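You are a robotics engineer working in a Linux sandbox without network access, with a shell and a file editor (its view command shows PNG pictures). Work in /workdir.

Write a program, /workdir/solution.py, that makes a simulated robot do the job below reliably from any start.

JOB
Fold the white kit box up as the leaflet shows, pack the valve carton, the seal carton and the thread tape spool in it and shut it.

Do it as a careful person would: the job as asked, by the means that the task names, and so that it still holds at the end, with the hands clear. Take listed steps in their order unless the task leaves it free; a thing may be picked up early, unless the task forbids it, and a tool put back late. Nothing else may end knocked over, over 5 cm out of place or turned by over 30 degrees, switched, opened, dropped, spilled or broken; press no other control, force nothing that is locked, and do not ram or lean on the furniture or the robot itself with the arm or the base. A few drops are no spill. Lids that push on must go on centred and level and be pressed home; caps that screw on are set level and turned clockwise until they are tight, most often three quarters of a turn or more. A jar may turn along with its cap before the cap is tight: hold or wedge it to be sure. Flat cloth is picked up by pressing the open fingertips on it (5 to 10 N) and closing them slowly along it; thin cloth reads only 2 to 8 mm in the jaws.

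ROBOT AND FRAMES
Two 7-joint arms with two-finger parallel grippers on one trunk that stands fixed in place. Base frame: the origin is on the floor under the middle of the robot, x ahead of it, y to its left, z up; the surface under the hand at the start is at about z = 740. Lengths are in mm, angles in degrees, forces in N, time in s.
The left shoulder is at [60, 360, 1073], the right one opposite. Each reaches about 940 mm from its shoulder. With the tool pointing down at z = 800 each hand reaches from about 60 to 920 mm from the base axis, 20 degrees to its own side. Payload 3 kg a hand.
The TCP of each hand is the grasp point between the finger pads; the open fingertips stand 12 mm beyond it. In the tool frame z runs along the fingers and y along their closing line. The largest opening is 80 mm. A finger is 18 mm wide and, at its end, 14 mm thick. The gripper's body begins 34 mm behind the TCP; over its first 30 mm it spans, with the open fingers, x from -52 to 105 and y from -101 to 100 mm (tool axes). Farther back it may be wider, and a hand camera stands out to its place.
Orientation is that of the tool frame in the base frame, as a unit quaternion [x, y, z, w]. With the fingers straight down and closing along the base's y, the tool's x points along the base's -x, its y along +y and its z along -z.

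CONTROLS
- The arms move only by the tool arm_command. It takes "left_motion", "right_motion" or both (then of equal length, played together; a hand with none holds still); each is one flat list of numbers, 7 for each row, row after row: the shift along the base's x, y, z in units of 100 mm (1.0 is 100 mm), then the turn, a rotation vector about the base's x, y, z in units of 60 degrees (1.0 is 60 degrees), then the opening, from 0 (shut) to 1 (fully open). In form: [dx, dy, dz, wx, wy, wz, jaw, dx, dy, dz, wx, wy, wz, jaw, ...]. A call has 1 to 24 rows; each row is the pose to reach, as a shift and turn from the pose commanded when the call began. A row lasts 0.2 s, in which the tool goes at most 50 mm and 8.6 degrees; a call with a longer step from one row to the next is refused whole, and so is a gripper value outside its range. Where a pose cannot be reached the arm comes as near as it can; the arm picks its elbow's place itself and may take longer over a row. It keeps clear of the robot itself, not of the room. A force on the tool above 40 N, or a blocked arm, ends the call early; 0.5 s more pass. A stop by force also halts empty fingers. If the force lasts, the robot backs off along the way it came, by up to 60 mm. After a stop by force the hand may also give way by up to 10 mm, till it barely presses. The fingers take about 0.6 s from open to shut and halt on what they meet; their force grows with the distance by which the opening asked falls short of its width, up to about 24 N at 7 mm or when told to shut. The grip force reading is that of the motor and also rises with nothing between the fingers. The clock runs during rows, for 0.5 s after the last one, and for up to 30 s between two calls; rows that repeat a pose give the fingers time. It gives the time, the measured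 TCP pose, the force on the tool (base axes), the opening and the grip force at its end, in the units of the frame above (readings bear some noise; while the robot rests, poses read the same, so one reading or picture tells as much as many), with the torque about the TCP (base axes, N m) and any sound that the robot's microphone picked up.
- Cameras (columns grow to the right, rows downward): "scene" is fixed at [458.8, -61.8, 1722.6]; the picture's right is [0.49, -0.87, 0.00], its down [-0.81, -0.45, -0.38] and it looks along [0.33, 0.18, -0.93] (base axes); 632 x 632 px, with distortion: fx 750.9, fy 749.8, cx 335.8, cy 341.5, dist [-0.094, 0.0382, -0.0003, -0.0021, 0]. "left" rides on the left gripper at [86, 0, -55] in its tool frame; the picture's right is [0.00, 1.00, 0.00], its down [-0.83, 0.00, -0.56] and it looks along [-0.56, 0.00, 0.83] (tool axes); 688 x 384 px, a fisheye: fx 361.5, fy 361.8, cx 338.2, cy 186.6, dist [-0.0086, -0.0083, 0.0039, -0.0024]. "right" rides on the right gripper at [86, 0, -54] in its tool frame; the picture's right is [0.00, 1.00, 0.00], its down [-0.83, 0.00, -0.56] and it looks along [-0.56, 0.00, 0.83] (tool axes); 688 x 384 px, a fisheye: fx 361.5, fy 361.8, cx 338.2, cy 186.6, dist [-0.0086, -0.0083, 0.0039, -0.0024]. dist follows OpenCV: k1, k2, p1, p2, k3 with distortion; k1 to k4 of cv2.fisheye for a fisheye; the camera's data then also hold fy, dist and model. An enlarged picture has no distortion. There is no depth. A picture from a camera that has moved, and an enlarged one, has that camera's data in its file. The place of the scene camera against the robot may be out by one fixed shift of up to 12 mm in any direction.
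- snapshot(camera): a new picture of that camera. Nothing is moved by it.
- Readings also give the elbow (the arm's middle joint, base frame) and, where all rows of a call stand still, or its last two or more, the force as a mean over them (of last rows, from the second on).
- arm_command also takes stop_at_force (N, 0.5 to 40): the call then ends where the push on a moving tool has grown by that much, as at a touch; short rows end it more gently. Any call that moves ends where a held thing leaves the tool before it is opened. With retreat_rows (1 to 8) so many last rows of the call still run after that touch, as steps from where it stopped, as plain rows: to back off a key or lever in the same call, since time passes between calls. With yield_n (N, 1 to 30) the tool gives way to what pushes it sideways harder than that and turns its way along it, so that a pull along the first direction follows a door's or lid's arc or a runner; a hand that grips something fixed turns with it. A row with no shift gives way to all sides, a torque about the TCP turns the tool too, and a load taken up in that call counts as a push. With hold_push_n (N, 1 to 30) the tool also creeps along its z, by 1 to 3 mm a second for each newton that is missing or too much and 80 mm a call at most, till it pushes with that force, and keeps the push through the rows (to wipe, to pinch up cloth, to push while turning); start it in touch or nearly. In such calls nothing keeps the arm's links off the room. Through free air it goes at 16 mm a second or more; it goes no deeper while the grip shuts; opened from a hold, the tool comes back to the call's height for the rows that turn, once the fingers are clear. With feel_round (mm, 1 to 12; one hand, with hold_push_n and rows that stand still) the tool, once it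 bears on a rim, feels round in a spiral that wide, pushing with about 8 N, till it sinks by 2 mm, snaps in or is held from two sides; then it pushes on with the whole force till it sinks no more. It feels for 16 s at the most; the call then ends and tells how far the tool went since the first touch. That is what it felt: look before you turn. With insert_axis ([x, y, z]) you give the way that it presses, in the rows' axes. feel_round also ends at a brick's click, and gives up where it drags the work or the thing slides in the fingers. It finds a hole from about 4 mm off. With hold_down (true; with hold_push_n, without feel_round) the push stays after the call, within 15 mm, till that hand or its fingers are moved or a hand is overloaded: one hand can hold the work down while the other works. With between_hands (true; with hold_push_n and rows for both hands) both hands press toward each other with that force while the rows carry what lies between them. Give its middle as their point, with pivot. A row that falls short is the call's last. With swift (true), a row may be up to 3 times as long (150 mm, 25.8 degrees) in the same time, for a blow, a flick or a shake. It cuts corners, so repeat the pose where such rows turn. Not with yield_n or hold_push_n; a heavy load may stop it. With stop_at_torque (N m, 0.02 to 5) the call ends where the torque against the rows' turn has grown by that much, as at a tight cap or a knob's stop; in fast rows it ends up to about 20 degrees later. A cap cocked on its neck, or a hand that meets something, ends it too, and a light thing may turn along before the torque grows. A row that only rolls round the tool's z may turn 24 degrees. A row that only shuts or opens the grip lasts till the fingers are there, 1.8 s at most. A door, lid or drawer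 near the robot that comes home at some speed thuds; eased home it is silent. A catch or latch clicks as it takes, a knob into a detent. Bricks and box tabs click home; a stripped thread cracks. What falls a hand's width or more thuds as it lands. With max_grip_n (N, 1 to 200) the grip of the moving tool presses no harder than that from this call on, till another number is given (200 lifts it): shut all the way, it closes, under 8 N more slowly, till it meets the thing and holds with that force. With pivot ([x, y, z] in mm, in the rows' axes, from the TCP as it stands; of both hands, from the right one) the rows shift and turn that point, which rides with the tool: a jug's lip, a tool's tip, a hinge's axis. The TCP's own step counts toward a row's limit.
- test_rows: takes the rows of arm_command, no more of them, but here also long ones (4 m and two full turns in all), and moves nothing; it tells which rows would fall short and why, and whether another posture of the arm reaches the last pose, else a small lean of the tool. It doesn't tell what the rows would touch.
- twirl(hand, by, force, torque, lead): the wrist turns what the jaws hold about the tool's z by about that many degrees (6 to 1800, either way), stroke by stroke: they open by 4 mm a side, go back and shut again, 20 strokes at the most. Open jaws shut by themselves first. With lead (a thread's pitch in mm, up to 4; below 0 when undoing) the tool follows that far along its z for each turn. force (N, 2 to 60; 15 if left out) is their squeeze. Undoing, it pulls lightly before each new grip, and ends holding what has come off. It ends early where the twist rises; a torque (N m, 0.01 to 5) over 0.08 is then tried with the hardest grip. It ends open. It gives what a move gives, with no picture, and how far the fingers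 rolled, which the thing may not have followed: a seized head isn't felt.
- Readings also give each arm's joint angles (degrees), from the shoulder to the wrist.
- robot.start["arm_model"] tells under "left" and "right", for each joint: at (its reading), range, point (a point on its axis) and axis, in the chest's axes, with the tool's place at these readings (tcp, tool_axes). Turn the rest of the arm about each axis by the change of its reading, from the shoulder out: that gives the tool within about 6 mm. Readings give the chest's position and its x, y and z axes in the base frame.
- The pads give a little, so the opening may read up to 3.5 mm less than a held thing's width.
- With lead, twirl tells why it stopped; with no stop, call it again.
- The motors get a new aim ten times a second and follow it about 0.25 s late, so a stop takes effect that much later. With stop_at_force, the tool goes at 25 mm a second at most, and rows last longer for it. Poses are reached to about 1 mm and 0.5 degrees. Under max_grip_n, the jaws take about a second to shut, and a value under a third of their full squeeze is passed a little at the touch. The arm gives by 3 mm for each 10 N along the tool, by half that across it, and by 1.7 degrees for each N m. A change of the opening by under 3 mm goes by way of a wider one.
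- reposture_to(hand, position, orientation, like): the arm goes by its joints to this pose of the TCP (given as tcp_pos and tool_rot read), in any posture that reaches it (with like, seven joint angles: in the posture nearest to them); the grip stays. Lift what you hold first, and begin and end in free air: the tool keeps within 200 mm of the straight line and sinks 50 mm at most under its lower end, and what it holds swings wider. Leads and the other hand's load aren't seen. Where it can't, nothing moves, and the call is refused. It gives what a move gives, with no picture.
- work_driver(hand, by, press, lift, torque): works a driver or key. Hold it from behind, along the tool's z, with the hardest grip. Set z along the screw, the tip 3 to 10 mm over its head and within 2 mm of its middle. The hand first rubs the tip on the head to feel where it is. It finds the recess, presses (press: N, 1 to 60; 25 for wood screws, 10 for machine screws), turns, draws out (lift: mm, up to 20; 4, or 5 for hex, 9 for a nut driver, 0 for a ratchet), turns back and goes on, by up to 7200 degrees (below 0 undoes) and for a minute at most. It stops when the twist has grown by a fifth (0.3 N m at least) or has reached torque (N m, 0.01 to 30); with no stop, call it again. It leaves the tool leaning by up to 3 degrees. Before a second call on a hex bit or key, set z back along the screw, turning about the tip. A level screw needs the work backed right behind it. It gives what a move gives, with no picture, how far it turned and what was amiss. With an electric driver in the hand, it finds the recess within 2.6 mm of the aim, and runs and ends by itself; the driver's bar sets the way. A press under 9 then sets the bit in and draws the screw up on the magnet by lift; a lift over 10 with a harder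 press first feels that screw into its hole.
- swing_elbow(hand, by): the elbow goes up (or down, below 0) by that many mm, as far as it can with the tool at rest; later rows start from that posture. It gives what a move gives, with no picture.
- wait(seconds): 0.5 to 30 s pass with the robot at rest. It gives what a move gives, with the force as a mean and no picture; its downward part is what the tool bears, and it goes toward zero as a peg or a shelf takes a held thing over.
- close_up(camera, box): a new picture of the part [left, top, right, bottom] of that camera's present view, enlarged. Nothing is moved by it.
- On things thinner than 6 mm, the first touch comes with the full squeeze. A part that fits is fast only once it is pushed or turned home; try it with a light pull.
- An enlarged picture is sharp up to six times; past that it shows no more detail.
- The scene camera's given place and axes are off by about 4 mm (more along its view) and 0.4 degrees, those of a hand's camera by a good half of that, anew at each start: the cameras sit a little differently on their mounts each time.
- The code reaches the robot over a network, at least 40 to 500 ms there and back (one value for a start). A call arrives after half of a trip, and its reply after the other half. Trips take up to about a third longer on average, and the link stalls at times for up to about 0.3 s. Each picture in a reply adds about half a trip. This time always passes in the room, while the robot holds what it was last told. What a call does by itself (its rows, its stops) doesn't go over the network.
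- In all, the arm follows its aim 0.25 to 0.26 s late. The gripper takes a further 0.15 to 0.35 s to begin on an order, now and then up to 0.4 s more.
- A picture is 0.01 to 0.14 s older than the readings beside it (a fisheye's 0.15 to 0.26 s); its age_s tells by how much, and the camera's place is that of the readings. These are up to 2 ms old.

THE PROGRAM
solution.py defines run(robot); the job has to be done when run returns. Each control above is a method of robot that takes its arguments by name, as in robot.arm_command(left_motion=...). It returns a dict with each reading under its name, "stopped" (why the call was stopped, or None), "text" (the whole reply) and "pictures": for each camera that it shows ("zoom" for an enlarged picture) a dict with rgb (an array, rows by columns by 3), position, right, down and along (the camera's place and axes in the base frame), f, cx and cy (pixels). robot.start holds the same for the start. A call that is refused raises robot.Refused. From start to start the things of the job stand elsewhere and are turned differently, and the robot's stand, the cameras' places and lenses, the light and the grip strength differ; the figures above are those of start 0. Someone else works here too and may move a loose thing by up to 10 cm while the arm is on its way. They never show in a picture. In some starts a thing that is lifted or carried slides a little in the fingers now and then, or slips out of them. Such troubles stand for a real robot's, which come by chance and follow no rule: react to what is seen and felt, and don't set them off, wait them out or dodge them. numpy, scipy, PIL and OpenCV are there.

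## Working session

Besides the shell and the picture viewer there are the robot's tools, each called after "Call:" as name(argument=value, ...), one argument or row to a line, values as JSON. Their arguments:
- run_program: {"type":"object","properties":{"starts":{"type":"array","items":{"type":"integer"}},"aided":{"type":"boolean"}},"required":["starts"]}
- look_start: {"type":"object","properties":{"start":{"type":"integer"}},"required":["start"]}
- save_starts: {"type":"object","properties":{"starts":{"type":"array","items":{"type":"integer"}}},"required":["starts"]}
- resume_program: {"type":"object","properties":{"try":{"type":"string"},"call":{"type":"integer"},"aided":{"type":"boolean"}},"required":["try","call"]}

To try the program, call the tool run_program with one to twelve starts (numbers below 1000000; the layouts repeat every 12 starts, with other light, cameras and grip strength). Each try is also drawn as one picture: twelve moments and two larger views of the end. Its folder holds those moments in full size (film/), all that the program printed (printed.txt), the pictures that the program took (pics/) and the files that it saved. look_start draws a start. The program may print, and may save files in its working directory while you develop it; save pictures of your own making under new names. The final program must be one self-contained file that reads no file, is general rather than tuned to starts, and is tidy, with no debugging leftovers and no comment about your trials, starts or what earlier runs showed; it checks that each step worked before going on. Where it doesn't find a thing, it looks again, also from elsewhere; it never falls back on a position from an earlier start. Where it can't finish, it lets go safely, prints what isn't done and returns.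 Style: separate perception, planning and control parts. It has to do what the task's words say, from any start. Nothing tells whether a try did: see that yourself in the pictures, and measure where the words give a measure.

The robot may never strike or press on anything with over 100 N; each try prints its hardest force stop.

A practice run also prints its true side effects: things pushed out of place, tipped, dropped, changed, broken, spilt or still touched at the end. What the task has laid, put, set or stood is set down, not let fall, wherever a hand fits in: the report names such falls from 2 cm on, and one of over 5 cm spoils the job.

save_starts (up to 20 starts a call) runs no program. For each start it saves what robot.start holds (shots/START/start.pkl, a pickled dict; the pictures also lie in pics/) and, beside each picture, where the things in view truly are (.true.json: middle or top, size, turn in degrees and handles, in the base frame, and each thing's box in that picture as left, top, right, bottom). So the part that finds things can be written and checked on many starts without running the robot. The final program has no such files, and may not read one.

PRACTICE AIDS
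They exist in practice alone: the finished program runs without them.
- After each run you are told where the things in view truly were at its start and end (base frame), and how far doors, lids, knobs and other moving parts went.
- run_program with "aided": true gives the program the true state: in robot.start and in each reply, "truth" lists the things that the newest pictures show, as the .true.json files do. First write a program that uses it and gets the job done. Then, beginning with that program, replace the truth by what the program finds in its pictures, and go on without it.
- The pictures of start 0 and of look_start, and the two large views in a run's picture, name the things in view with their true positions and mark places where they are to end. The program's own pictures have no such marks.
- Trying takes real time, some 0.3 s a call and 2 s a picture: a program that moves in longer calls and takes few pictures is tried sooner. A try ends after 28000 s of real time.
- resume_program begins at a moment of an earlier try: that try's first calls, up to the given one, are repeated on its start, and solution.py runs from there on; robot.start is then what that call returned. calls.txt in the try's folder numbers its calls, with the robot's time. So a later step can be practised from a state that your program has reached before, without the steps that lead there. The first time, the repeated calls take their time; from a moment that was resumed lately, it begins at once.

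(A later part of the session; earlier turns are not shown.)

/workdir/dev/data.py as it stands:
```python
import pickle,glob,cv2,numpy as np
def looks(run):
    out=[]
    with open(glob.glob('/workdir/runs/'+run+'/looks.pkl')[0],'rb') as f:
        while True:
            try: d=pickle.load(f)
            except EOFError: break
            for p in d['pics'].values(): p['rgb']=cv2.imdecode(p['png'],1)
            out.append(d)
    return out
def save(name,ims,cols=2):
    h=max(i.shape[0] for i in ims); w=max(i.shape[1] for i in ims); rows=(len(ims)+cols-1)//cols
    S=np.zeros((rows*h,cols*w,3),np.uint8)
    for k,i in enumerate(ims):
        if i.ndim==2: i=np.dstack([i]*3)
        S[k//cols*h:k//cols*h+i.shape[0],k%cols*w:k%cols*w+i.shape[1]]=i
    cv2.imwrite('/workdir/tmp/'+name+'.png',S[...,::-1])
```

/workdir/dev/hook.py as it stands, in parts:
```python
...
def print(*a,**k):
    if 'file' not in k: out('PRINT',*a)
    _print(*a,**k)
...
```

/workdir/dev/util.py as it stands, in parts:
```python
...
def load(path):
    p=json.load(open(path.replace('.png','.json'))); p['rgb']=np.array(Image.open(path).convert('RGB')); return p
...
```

View /workdir/tmp/a.png

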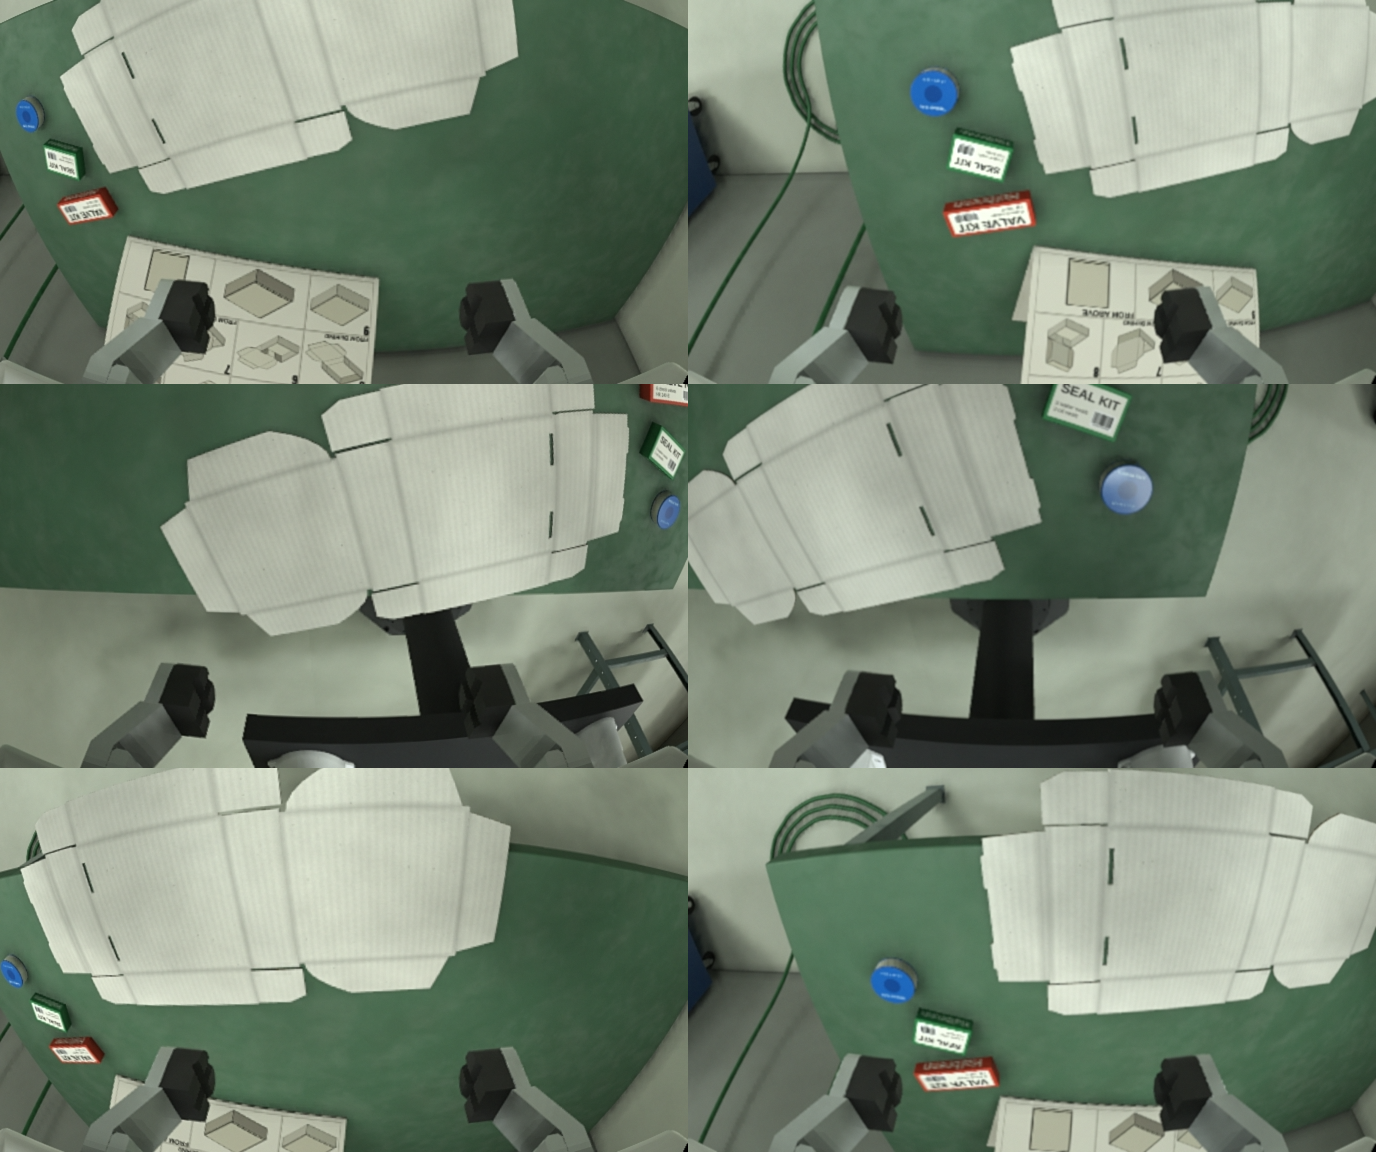

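```bash
cd /workdir && ./P -c "
from data import *
L=looks('051_start2')
L=[d for d in L if d['kind']=='look']
for i,d in enumerate(L): print(i,d['touched'])
pick=lambda n:[d for d in L if n(d['touched'])][0]
S=[pick(lambda t:t==['near side']),pick(lambda t:len(t)==6 and 'far side' in t),pick(lambda t:t==['front wall']),pick(lambda t:'wall top' in t)]
save('a',[p['rgb'] for d in S for p in d['pics'].values()])
S=[pick(lambda t:t==['back wall']),L[-4],L[-3],L[-2]]
save('b',[p['rgb'] for d in S for p in d['pics'].values()])
"
```

```text
0 []
1 []
2 []
3 ['far side']
4 ['near side']
5 ['far back ear', 'far front ear', 'far side', 'near back ear', 'near front ear', 'near side']
6 ['far front ear']
7 ['near front ear']
8 ['front wall']
9 ['far front ear', 'far side', 'front wall', 'inner wall', 'near front ear', 'near side', 'wall top']
10 ['far back ear']
11 ['near back ear']
12 ['back wall']
13 ['far wing']
14 ['near wing']
15 ['flap']
16 []
17 []
18 []
19 ['back wall', 'far back ear', 'far wing', 'lid', 'near back ear', 'near wing']
20 ['back wall', 'flap', 'lid']
21 []
```

View /workdir/tmp/a.png

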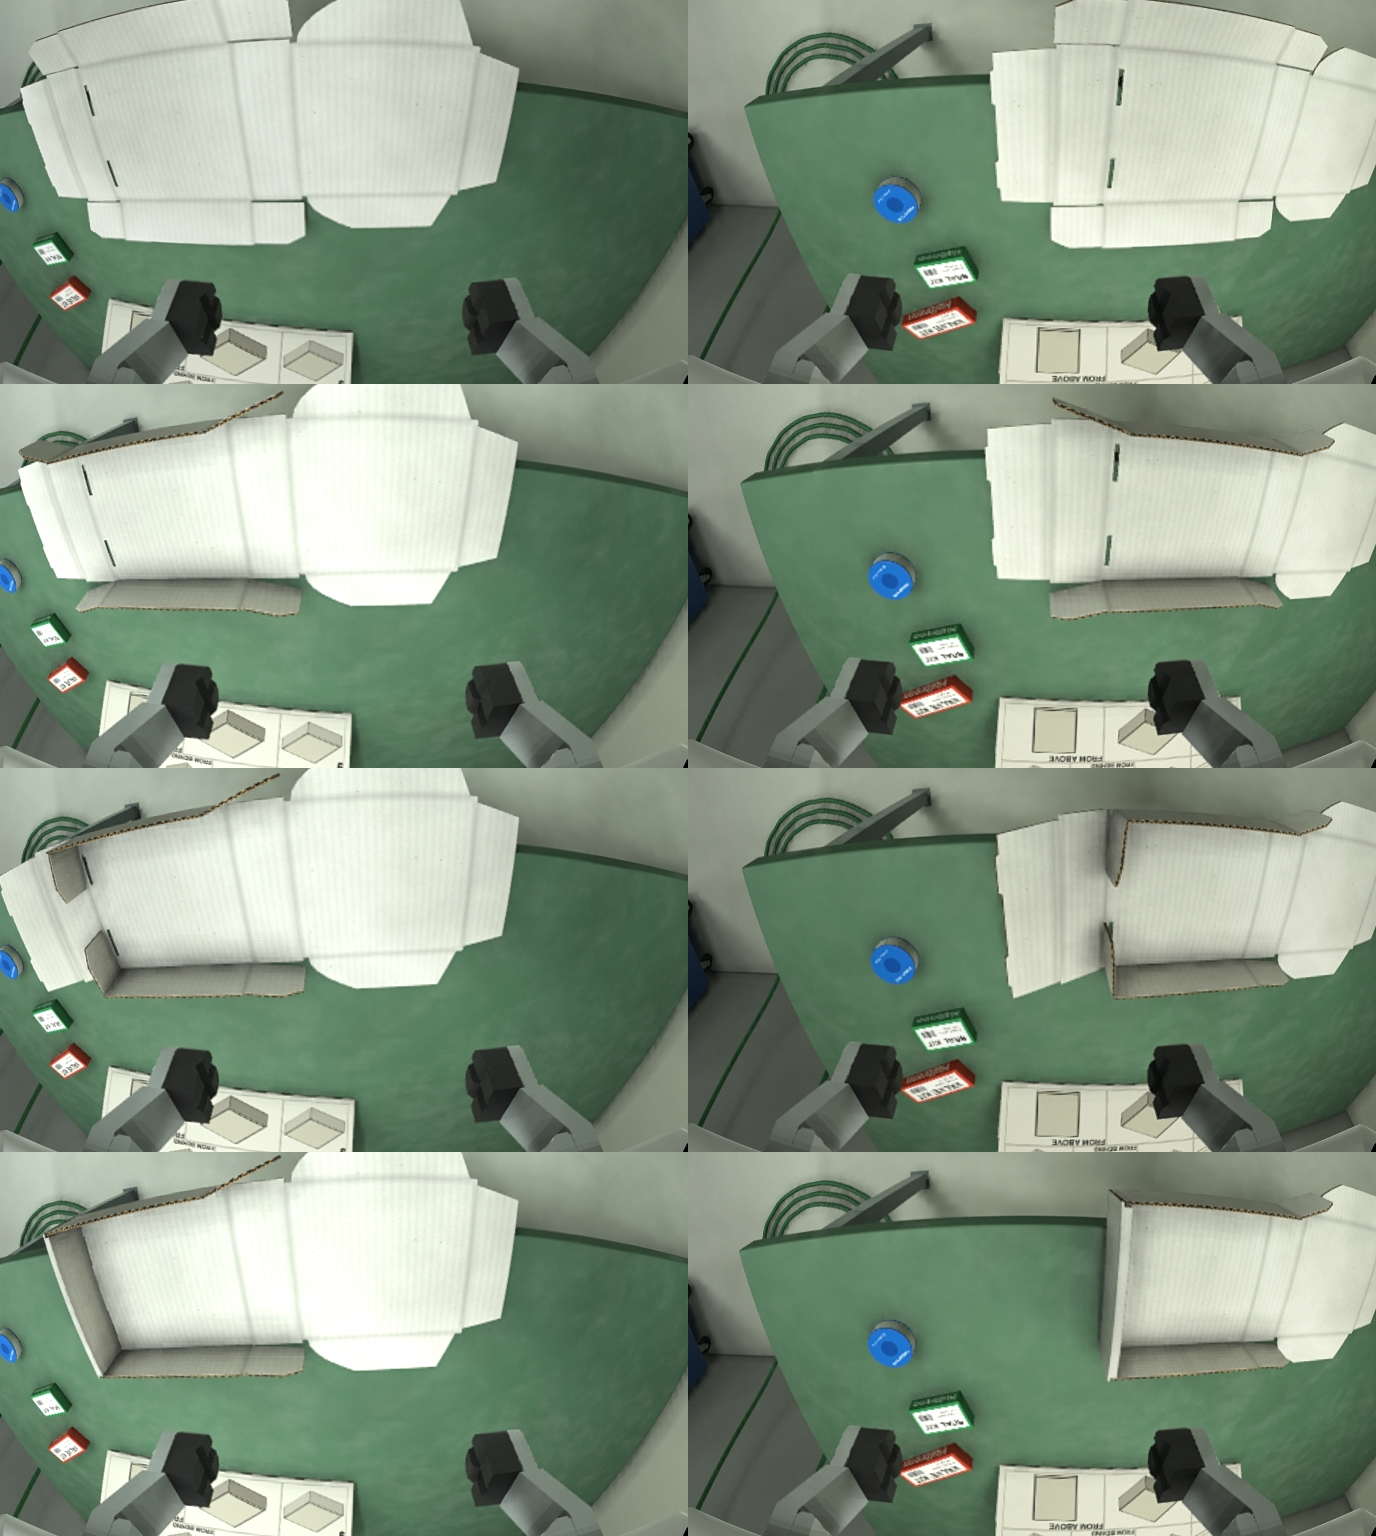

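View /workdir/tmp/b.png

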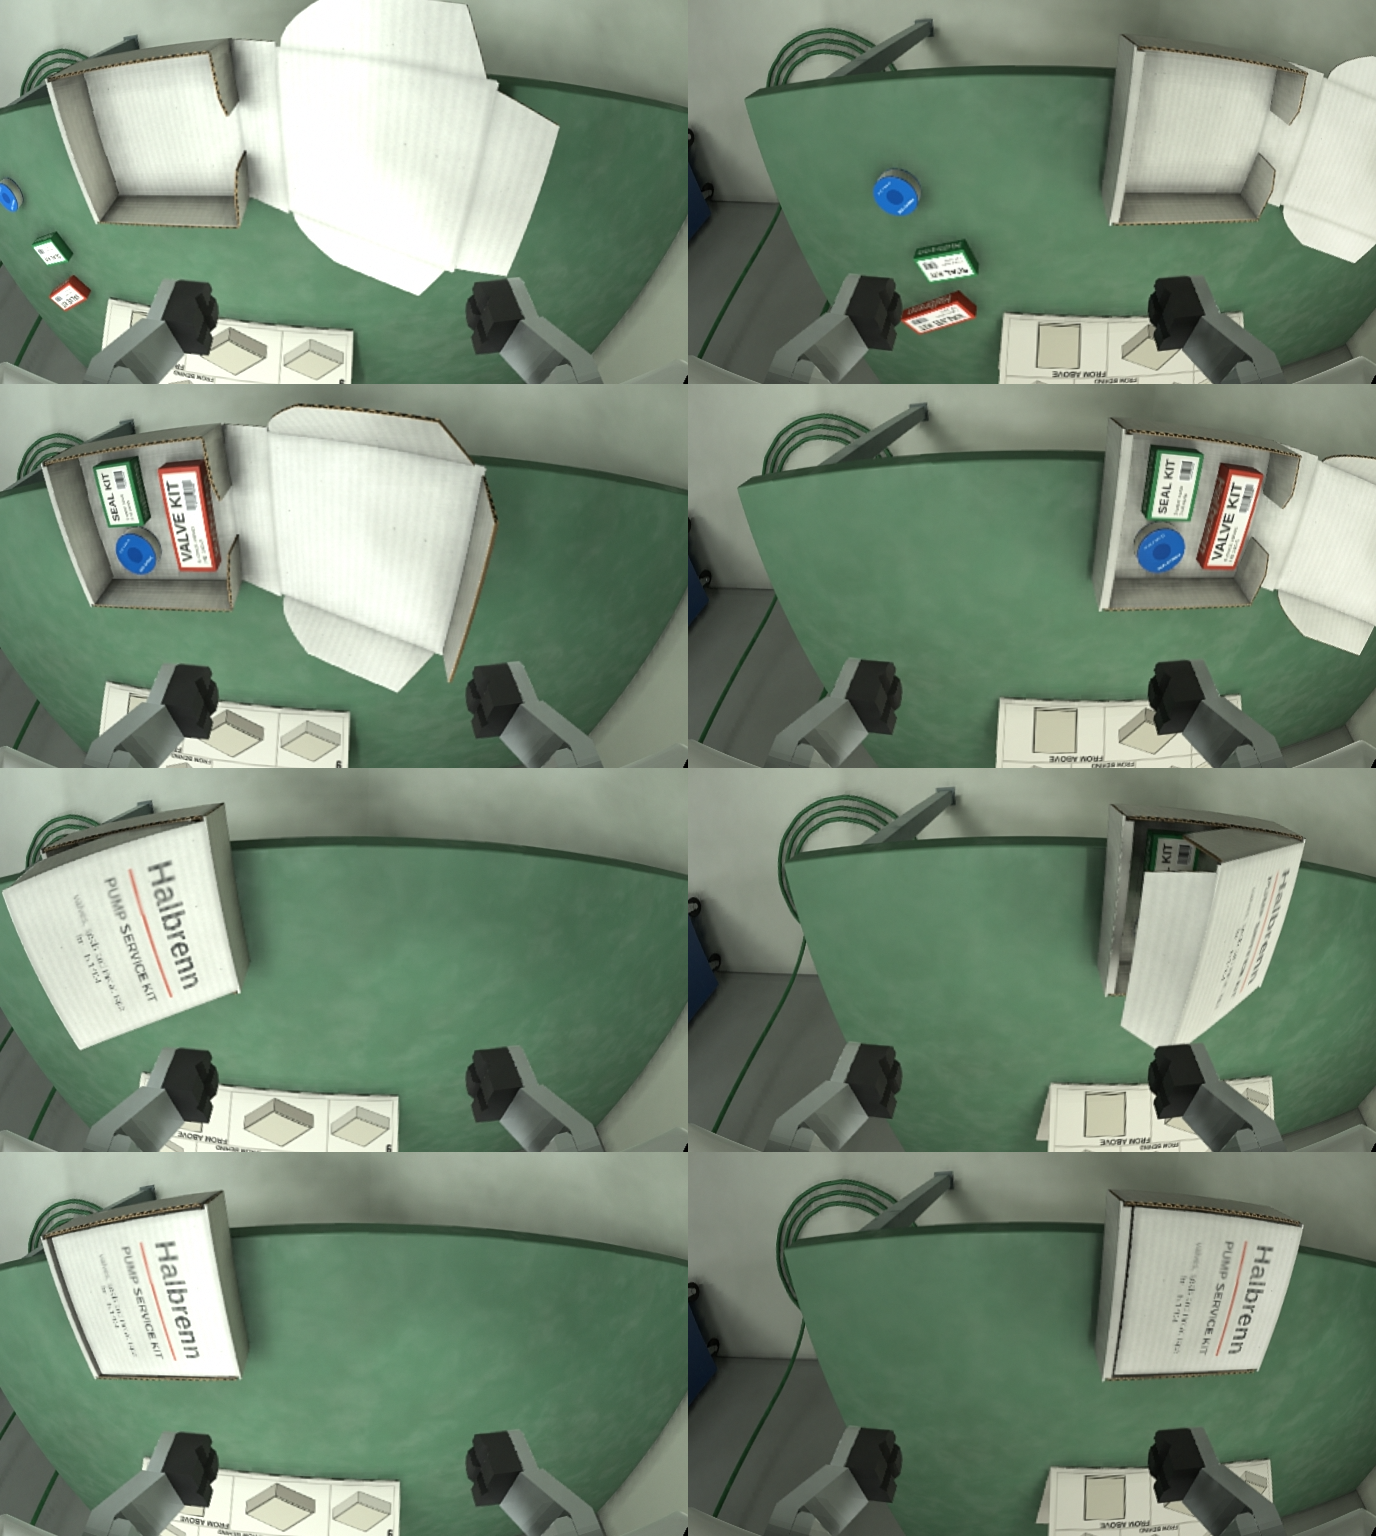

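```bash
cd /workdir && ./P -c "
from data import *
import json
ims=[]
for r in ['049_start0','051_start1','051_start2','051_start5']:
    L=[d for d in looks(r) if d['kind']=='look']
    d=[d for d in L if d['true'][2]['flap']>50 and d['true'][2]['lid']<20][-1]
    im=d['pics']['left']['rgb'][25:245,35:265]; ims.append(cv2.resize(im,None,fx=3,fy=3,interpolation=cv2.INTER_CUBIC))
save('a',ims)
for s in range(12):
    T=json.load(open(glob.glob(f'shots/{s}/pics/*scene.true.json')[0])); T=T if isinstance(T,list) else T.get('things',T)
    o=[(t['name'][:5],t.get('size'),t['centre'][2]) for t in T if t['name'] in('white kit box','valve carton','seal carton','thread tape spool')]
    p=json.load(open(glob.glob(f'shots/{s}/pics/*left.json')[0]))
    print(s,o,p['f'],p['cx'],p['cy'])
"
```

```text
0 [('white', [173.0, 183.0, 3.0], 741.0), ('valve', [115.0, 44.0, 21.0], 750.0), ('seal ', [70.0, 48.0, 20.0], 750.0), ('threa', [53.0, 53.0, 18.0], 749.0)] 361.5 338.2 186.6
1 [('white', [173.0, 183.0, 3.0], 741.0), ('valve', [115.0, 44.0, 21.0], 750.0), ('seal ', [70.0, 48.0, 20.0], 750.0), ('threa', [53.0, 53.0, 18.0], 749.0)] 361.5 338.2 186.6
2 [('white', [173.0, 183.0, 3.0], 741.0), ('valve', [115.0, 44.0, 21.0], 750.0), ('seal ', [70.0, 48.0, 20.0], 750.0), ('threa', [53.0, 53.0, 18.0], 749.0)] 361.5 338.2 186.6
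3 [('white', [173.0, 183.0, 3.0], 741.0), ('valve', [115.0, 44.0, 21.0], 750.0), ('seal ', [70.0, 48.0, 20.0], 750.0), ('threa', [53.0, 53.0, 18.0], 749.0)] 361.5 338.2 186.6
4 [('white', [173.0, 183.0, 3.0], 741.0), ('valve', [115.0, 44.0, 21.0], 750.0), ('seal ', [70.0, 48.0, 20.0], 750.0), ('threa', [53.0, 53.0, 18.0], 749.0)] 361.5 338.2 186.6
5 [('white', [173.0, 183.0, 3.0], 741.0), ('valve', [115.0, 44.0, 21.0], 750.0), ('seal ', [70.0, 48.0, 20.0], 750.0), ('threa', [53.0, 53.0, 18.0], 749.0)] 361.5 338.2 186.6
6 [('white', [173.0, 183.0, 3.0], 741.0), ('valve', [115.0, 44.0, 21.0], 750.0), ('seal ', [70.0, 48.0, 20.0], 750.0), ('threa', [53.0, 53.0, 18.0], 749.0)] 361.5 338.2 186.6
7 [('white', [173.0, 183.0, 3.0], 741.0), ('valve', [115.0, 44.0, 21.0], 750.0), ('seal ', [70.0, 48.0, 20.0], 750.0), ('threa', [53.0, 53.0, 18.0], 749.0)] 361.5 338.2 186.6
8 [('white', [173.0, 183.0, 3.0], 741.0), ('valve', [115.0, 44.0, 21.0], 750.0), ('seal ', [70.0, 48.0, 20.0], 750.0), ('threa', [53.0, 53.0, 18.0], 749.0)] 361.5 338.2 186.6
9 [('white', [173.0, 183.0, 3.0], 741.0), ('valve', [115.0, 44.0, 21.0], 750.0), ('seal ', [70.0, 48.0, 20.0], 750.0), ('threa', [53.0, 53.0, 18.0], 749.0)] 361.5 338.2 186.6
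10 [('white', [173.0, 183.0, 3.0], 741.0), ('valve', [115.0, 44.0, 21.0], 750.0), ('seal ', [70.0, 48.0, 20.0], 750.0), ('threa', [53.0, 53.0, 18.0], 749.0)] 361.5 338.2 186.6
11 [('white', [173.0, 183.0, 3.0], 741.0), ('valve', [115.0, 44.0, 21.0], 750.0), ('seal ', [70.0, 48.0, 20.0], 750.0), ('threa', [53.0, 53.0, 18.0], 749.0)] 361.5 338.2 186.6
```

View /workdir/tmp/a.png

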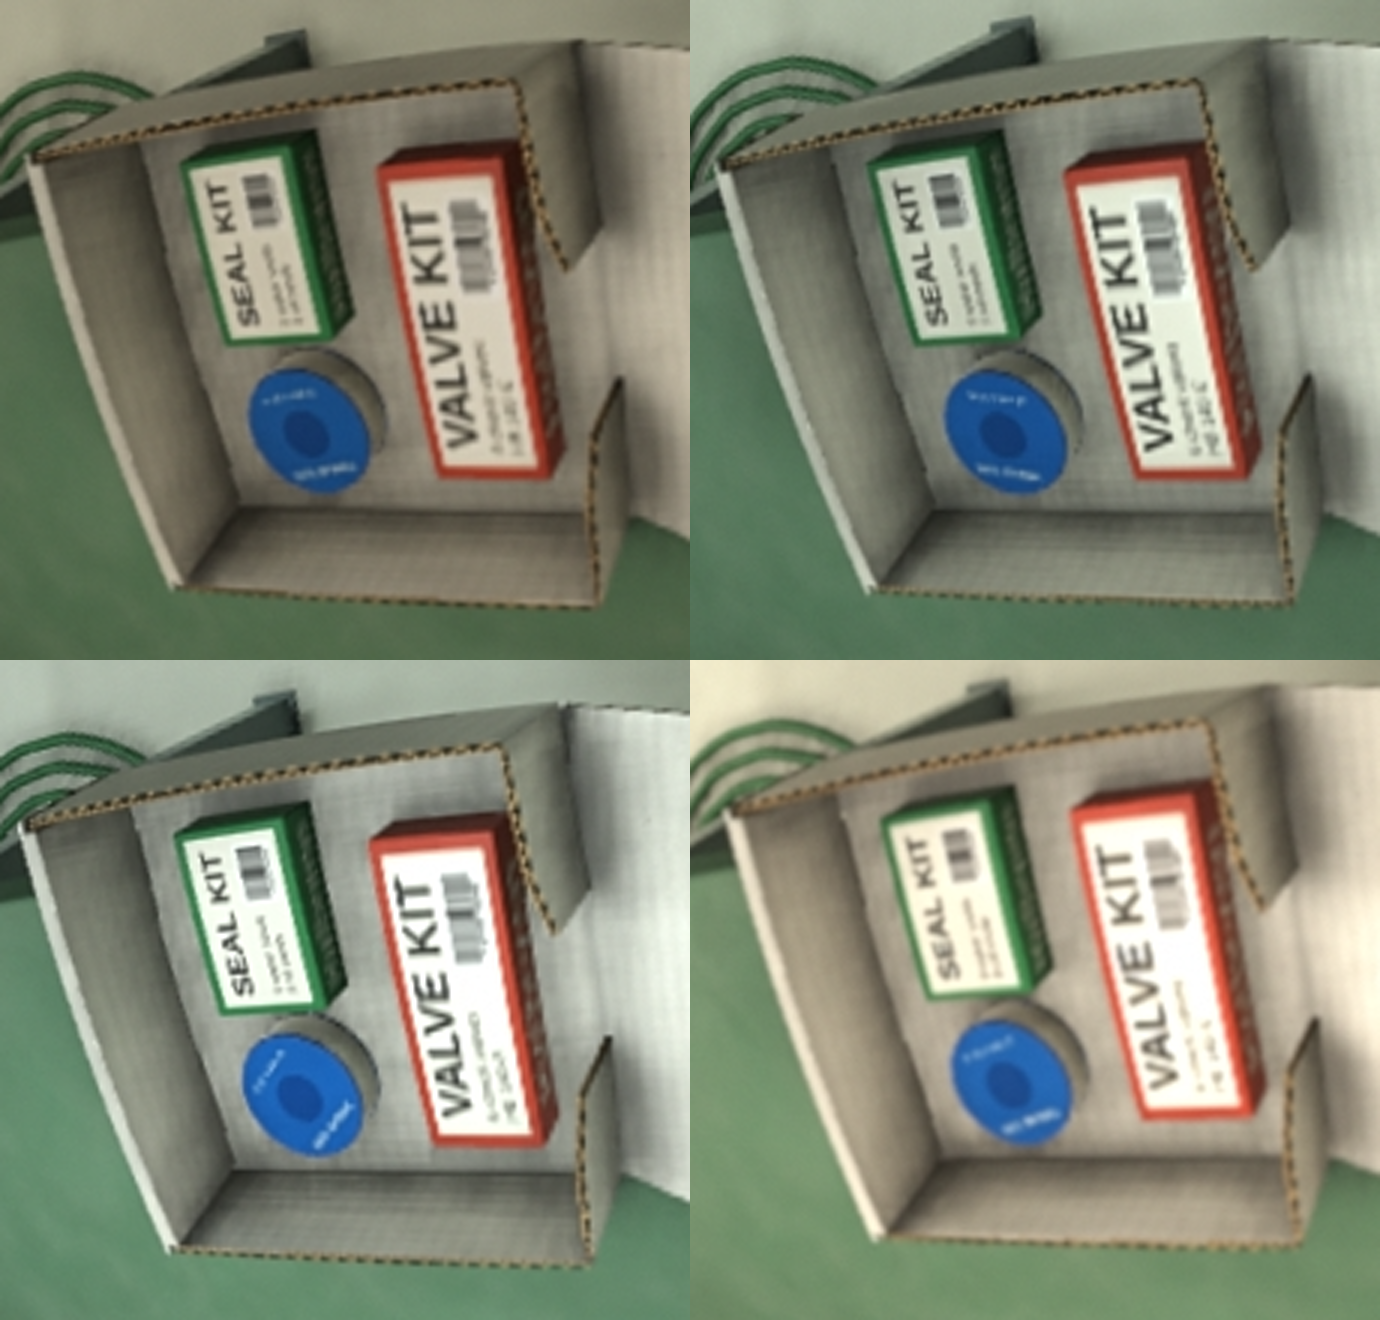

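```bash
cd /workdir && ./P -c "
from data import *
np.set_printoptions(precision=2,suppress=True,linewidth=200)
for r in ['049_start0','051_start2','051_start5','051_start9']:
  L=looks(r)
  for h in ('left','right'):
    W=[];G=[]
    for d in L:
        if h not in d['pics'] or d['kind'] in('find','check'): continue
        im=cv2.blur(d['pics'][h]['rgb'],(3,3)).reshape(-1,3).astype(float); im=im[im.max(1)<245]
        l=im.min(1); w=np.median(im[l>np.percentile(l,92)],0); W.append(np.r_[w/w[1],w[1]])
        n=im/(w/w[1]); g=1-(n[:,0]+n[:,2])/2/(n[:,1]+1); t=np.median(n[g>.17],0); G.append(np.r_[t/t[1],t[1]])
    W=np.array(W);G=np.array(G); print(r,h,W.min(0),W.max(0),'|',G.min(0),G.max(0))
"
```

```text
049_start0 left [  1.04   1.     0.88 181.  ] [  1.05   1.     0.89 217.  ] | [ 0.72  1.    0.78 76.  ] [ 0.76  1.    0.81 95.  ]
049_start0 right [  0.98   1.     0.91 209.  ] [  1.     1.     0.93 236.  ] | [  0.73   1.     0.82 106.  ] [  0.77   1.     0.84 135.  ]
051_start2 left [  0.97   1.     0.93 228.  ] [  0.98   1.     0.95 242.  ] | [  0.72   1.     0.8  101.  ] [  0.75   1.     0.84 130.  ]
051_start2 right [  0.98   1.     0.91 196.  ] [  0.99   1.     0.93 237.  ] | [ 0.72  1.    0.81 96.  ] [  0.75   1.     0.84 132.  ]
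051_start5 left [  1.03   1.     0.87 214.  ] [  1.05   1.     0.91 232.  ] | [ 0.73  1.    0.8  96.  ] [  0.77   1.     0.84 117.  ]
051_start5 right [  1.01   1.     0.88 217.  ] [  1.04   1.     0.92 236.  ] | [  0.75   1.     0.81 108.  ] [  0.79   1.     0.86 140.  ]
051_start9 left [  0.97   1.     0.91 208.  ] [  0.98   1.     0.92 235.  ] | [ 0.72  1.    0.81 94.  ] [  0.75   1.     0.82 107.  ]
051_start9 right [  1.02   1.     0.86 161.  ] [  1.04   1.     0.88 209.  ] | [ 0.73  1.    0.81 88.  ] [  0.76   1.     0.84 108.  ]
```

Call:
save_starts(
  starts=[100,101,102,103,104,105,106,107,108,109,110,111,112,113,114,115,116,117,118,119],
)

```text
shots/100: start.pkl, pics/000_scene.true.json, pics/000_right.true.json, pics/000_left.true.json
shots/101: start.pkl, pics/000_scene.true.json, pics/000_right.true.json, pics/000_left.true.json
shots/102: start.pkl, pics/000_scene.true.json, pics/000_right.true.json, pics/000_left.true.json
shots/103: start.pkl, pics/000_scene.true.json, pics/000_right.true.json, pics/000_left.true.json
shots/104: start.pkl, pics/000_scene.true.json, pics/000_right.true.json, pics/000_left.true.json
shots/105: start.pkl, pics/000_scene.true.json, pics/000_right.true.json, pics/000_left.true.json
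shots/106: start.pkl, pics/000_scene.true.json, pics/000_right.true.json, pics/000_left.true.json
shots/107: start.pkl, pics/000_scene.true.json, pics/000_right.true.json, pics/000_left.true.json
shots/108: start.pkl, pics/000_scene.true.json, pics/000_right.true.json, pics/000_left.true.json
shots/109: start.pkl, pics/000_scene.true.json, pics/000_right.true.json, pics/000_left.true.json
shots/110: start.pkl, pics/000_scene.true.json, pics/000_right.true.json, pics/000_left.true.json
shots/111: start.pkl, pics/000_scene.true.json, pics/000_right.true.json, pics/000_left.true.json
shots/112: start.pkl, pics/000_scene.true.json, pics/000_right.true.json, pics/000_left.true.json
shots/113: start.pkl, pics/000_scene.true.json, pics/000_right.true.json, pics/000_left.true.json
shots/114: start.pkl, pics/000_scene.true.json, pics/000_right.true.json, pics/000_left.true.json
shots/115: start.pkl, pics/000_scene.true.json, pics/000_right.true.json, pics/000_left.true.json
shots/116: start.pkl, pics/000_scene.true.json, pics/000_right.true.json, pics/000_left.true.json
shots/117: start.pkl, pics/000_scene.true.json, pics/000_right.true.json, pics/000_left.true.json
shots/118: start.pkl, pics/000_scene.true.json, pics/000_right.true.json, pics/000_left.true.json
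shots/119: start.pkl, pics/000_scene.true.json, pics/000_right.true.json, pics/000_left.true.json
```

```bash
cd /workdir && ./P -c "
from data import *
import json
np.set_printoptions(precision=2,suppress=True,linewidth=200)
ims=[];W=[];G=[]
for s in range(100,120):
    r=pickle.load(open(f'shots/{s}/start.pkl','rb'))
    T=json.load(open(glob.glob(f'shots/{s}/pics/*scene.true.json')[0])); T=T if isinstance(T,list) else T.get('things',T)
    if s in (100,112,101,113): print(s,[(t['name'][:5],t['centre'],t['yaw']) for t in T if t['name'] in('white kit box','valve carton','seal carton','thread tape spool')],r['pictures']['left']['f'],r['left_tcp_pos'],r['chest position'])
    for h in ('left','right'):
        im=cv2.blur(r['pictures'][h]['rgb'],(3,3)).reshape(-1,3).astype(float); im=im[im.max(1)<245]
        l=im.min(1); w=np.median(im[l>np.percentile(l,92)],0); W.append(np.r_[w/w[1],w[1]])
        n=im/(w/w[1]); g=1-(n[:,0]+n[:,2])/2/(n[:,1]+1); t=np.median(n[g>.17],0); G.append(np.r_[t/t[1],t[1]])
    ims.append(cv2.resize(r['pictures']['right']['rgb'],None,fx=.5,fy=.5,interpolation=cv2.INTER_AREA))
W=np.array(W);G=np.array(G); print(W.min(0),W.max(0),'|',G.min(0),G.max(0))
save('a',ims,4)
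"
```

```text
100 [('white', [666.0, 99.0, 741.0], 2.0), ('valve', [850.0, -210.0, 750.0], -75.0), ('seal ', [740.0, -174.0, 750.0], -72.0), ('threa', [636.0, -191.0, 749.0], -74.0)] 361.5 [514.2, 140.5, 1024.6] [0.1, -0.1, 1073.0]
101 [('white', [664.0, 154.0, 741.0], -6.0), ('valve', [822.0, -124.0, 750.0], -102.0), ('seal ', [737.0, -137.0, 750.0], -102.0), ('threa', [643.0, -190.0, 749.0], -74.0)] 361.5 [631.3, 225.0, 1037.3] [-0.0, 0.1, 1073.3]
112 [('white', [666.0, 99.0, 741.0], 2.0), ('valve', [850.0, -210.0, 750.0], -75.0), ('seal ', [740.0, -174.0, 750.0], -72.0), ('threa', [636.0, -191.0, 749.0], -74.0)] 361.5 [559.3, 154.8, 989.3] [-0.1, 0.2, 1073.0]
113 [('white', [664.0, 154.0, 741.0], -6.0), ('valve', [822.0, -124.0, 750.0], -102.0), ('seal ', [737.0, -137.0, 750.0], -102.0), ('threa', [643.0, -190.0, 749.0], -74.0)] 361.5 [584.3, 283.4, 1061.9] [0.0, -0.1, 1073.0]
[  0.92   1.     0.84 155.  ] [  1.06   1.     1.02 241.  ] | [ 0.72  1.    0.79 77.  ] [  0.77   1.     0.87 136.  ]
```

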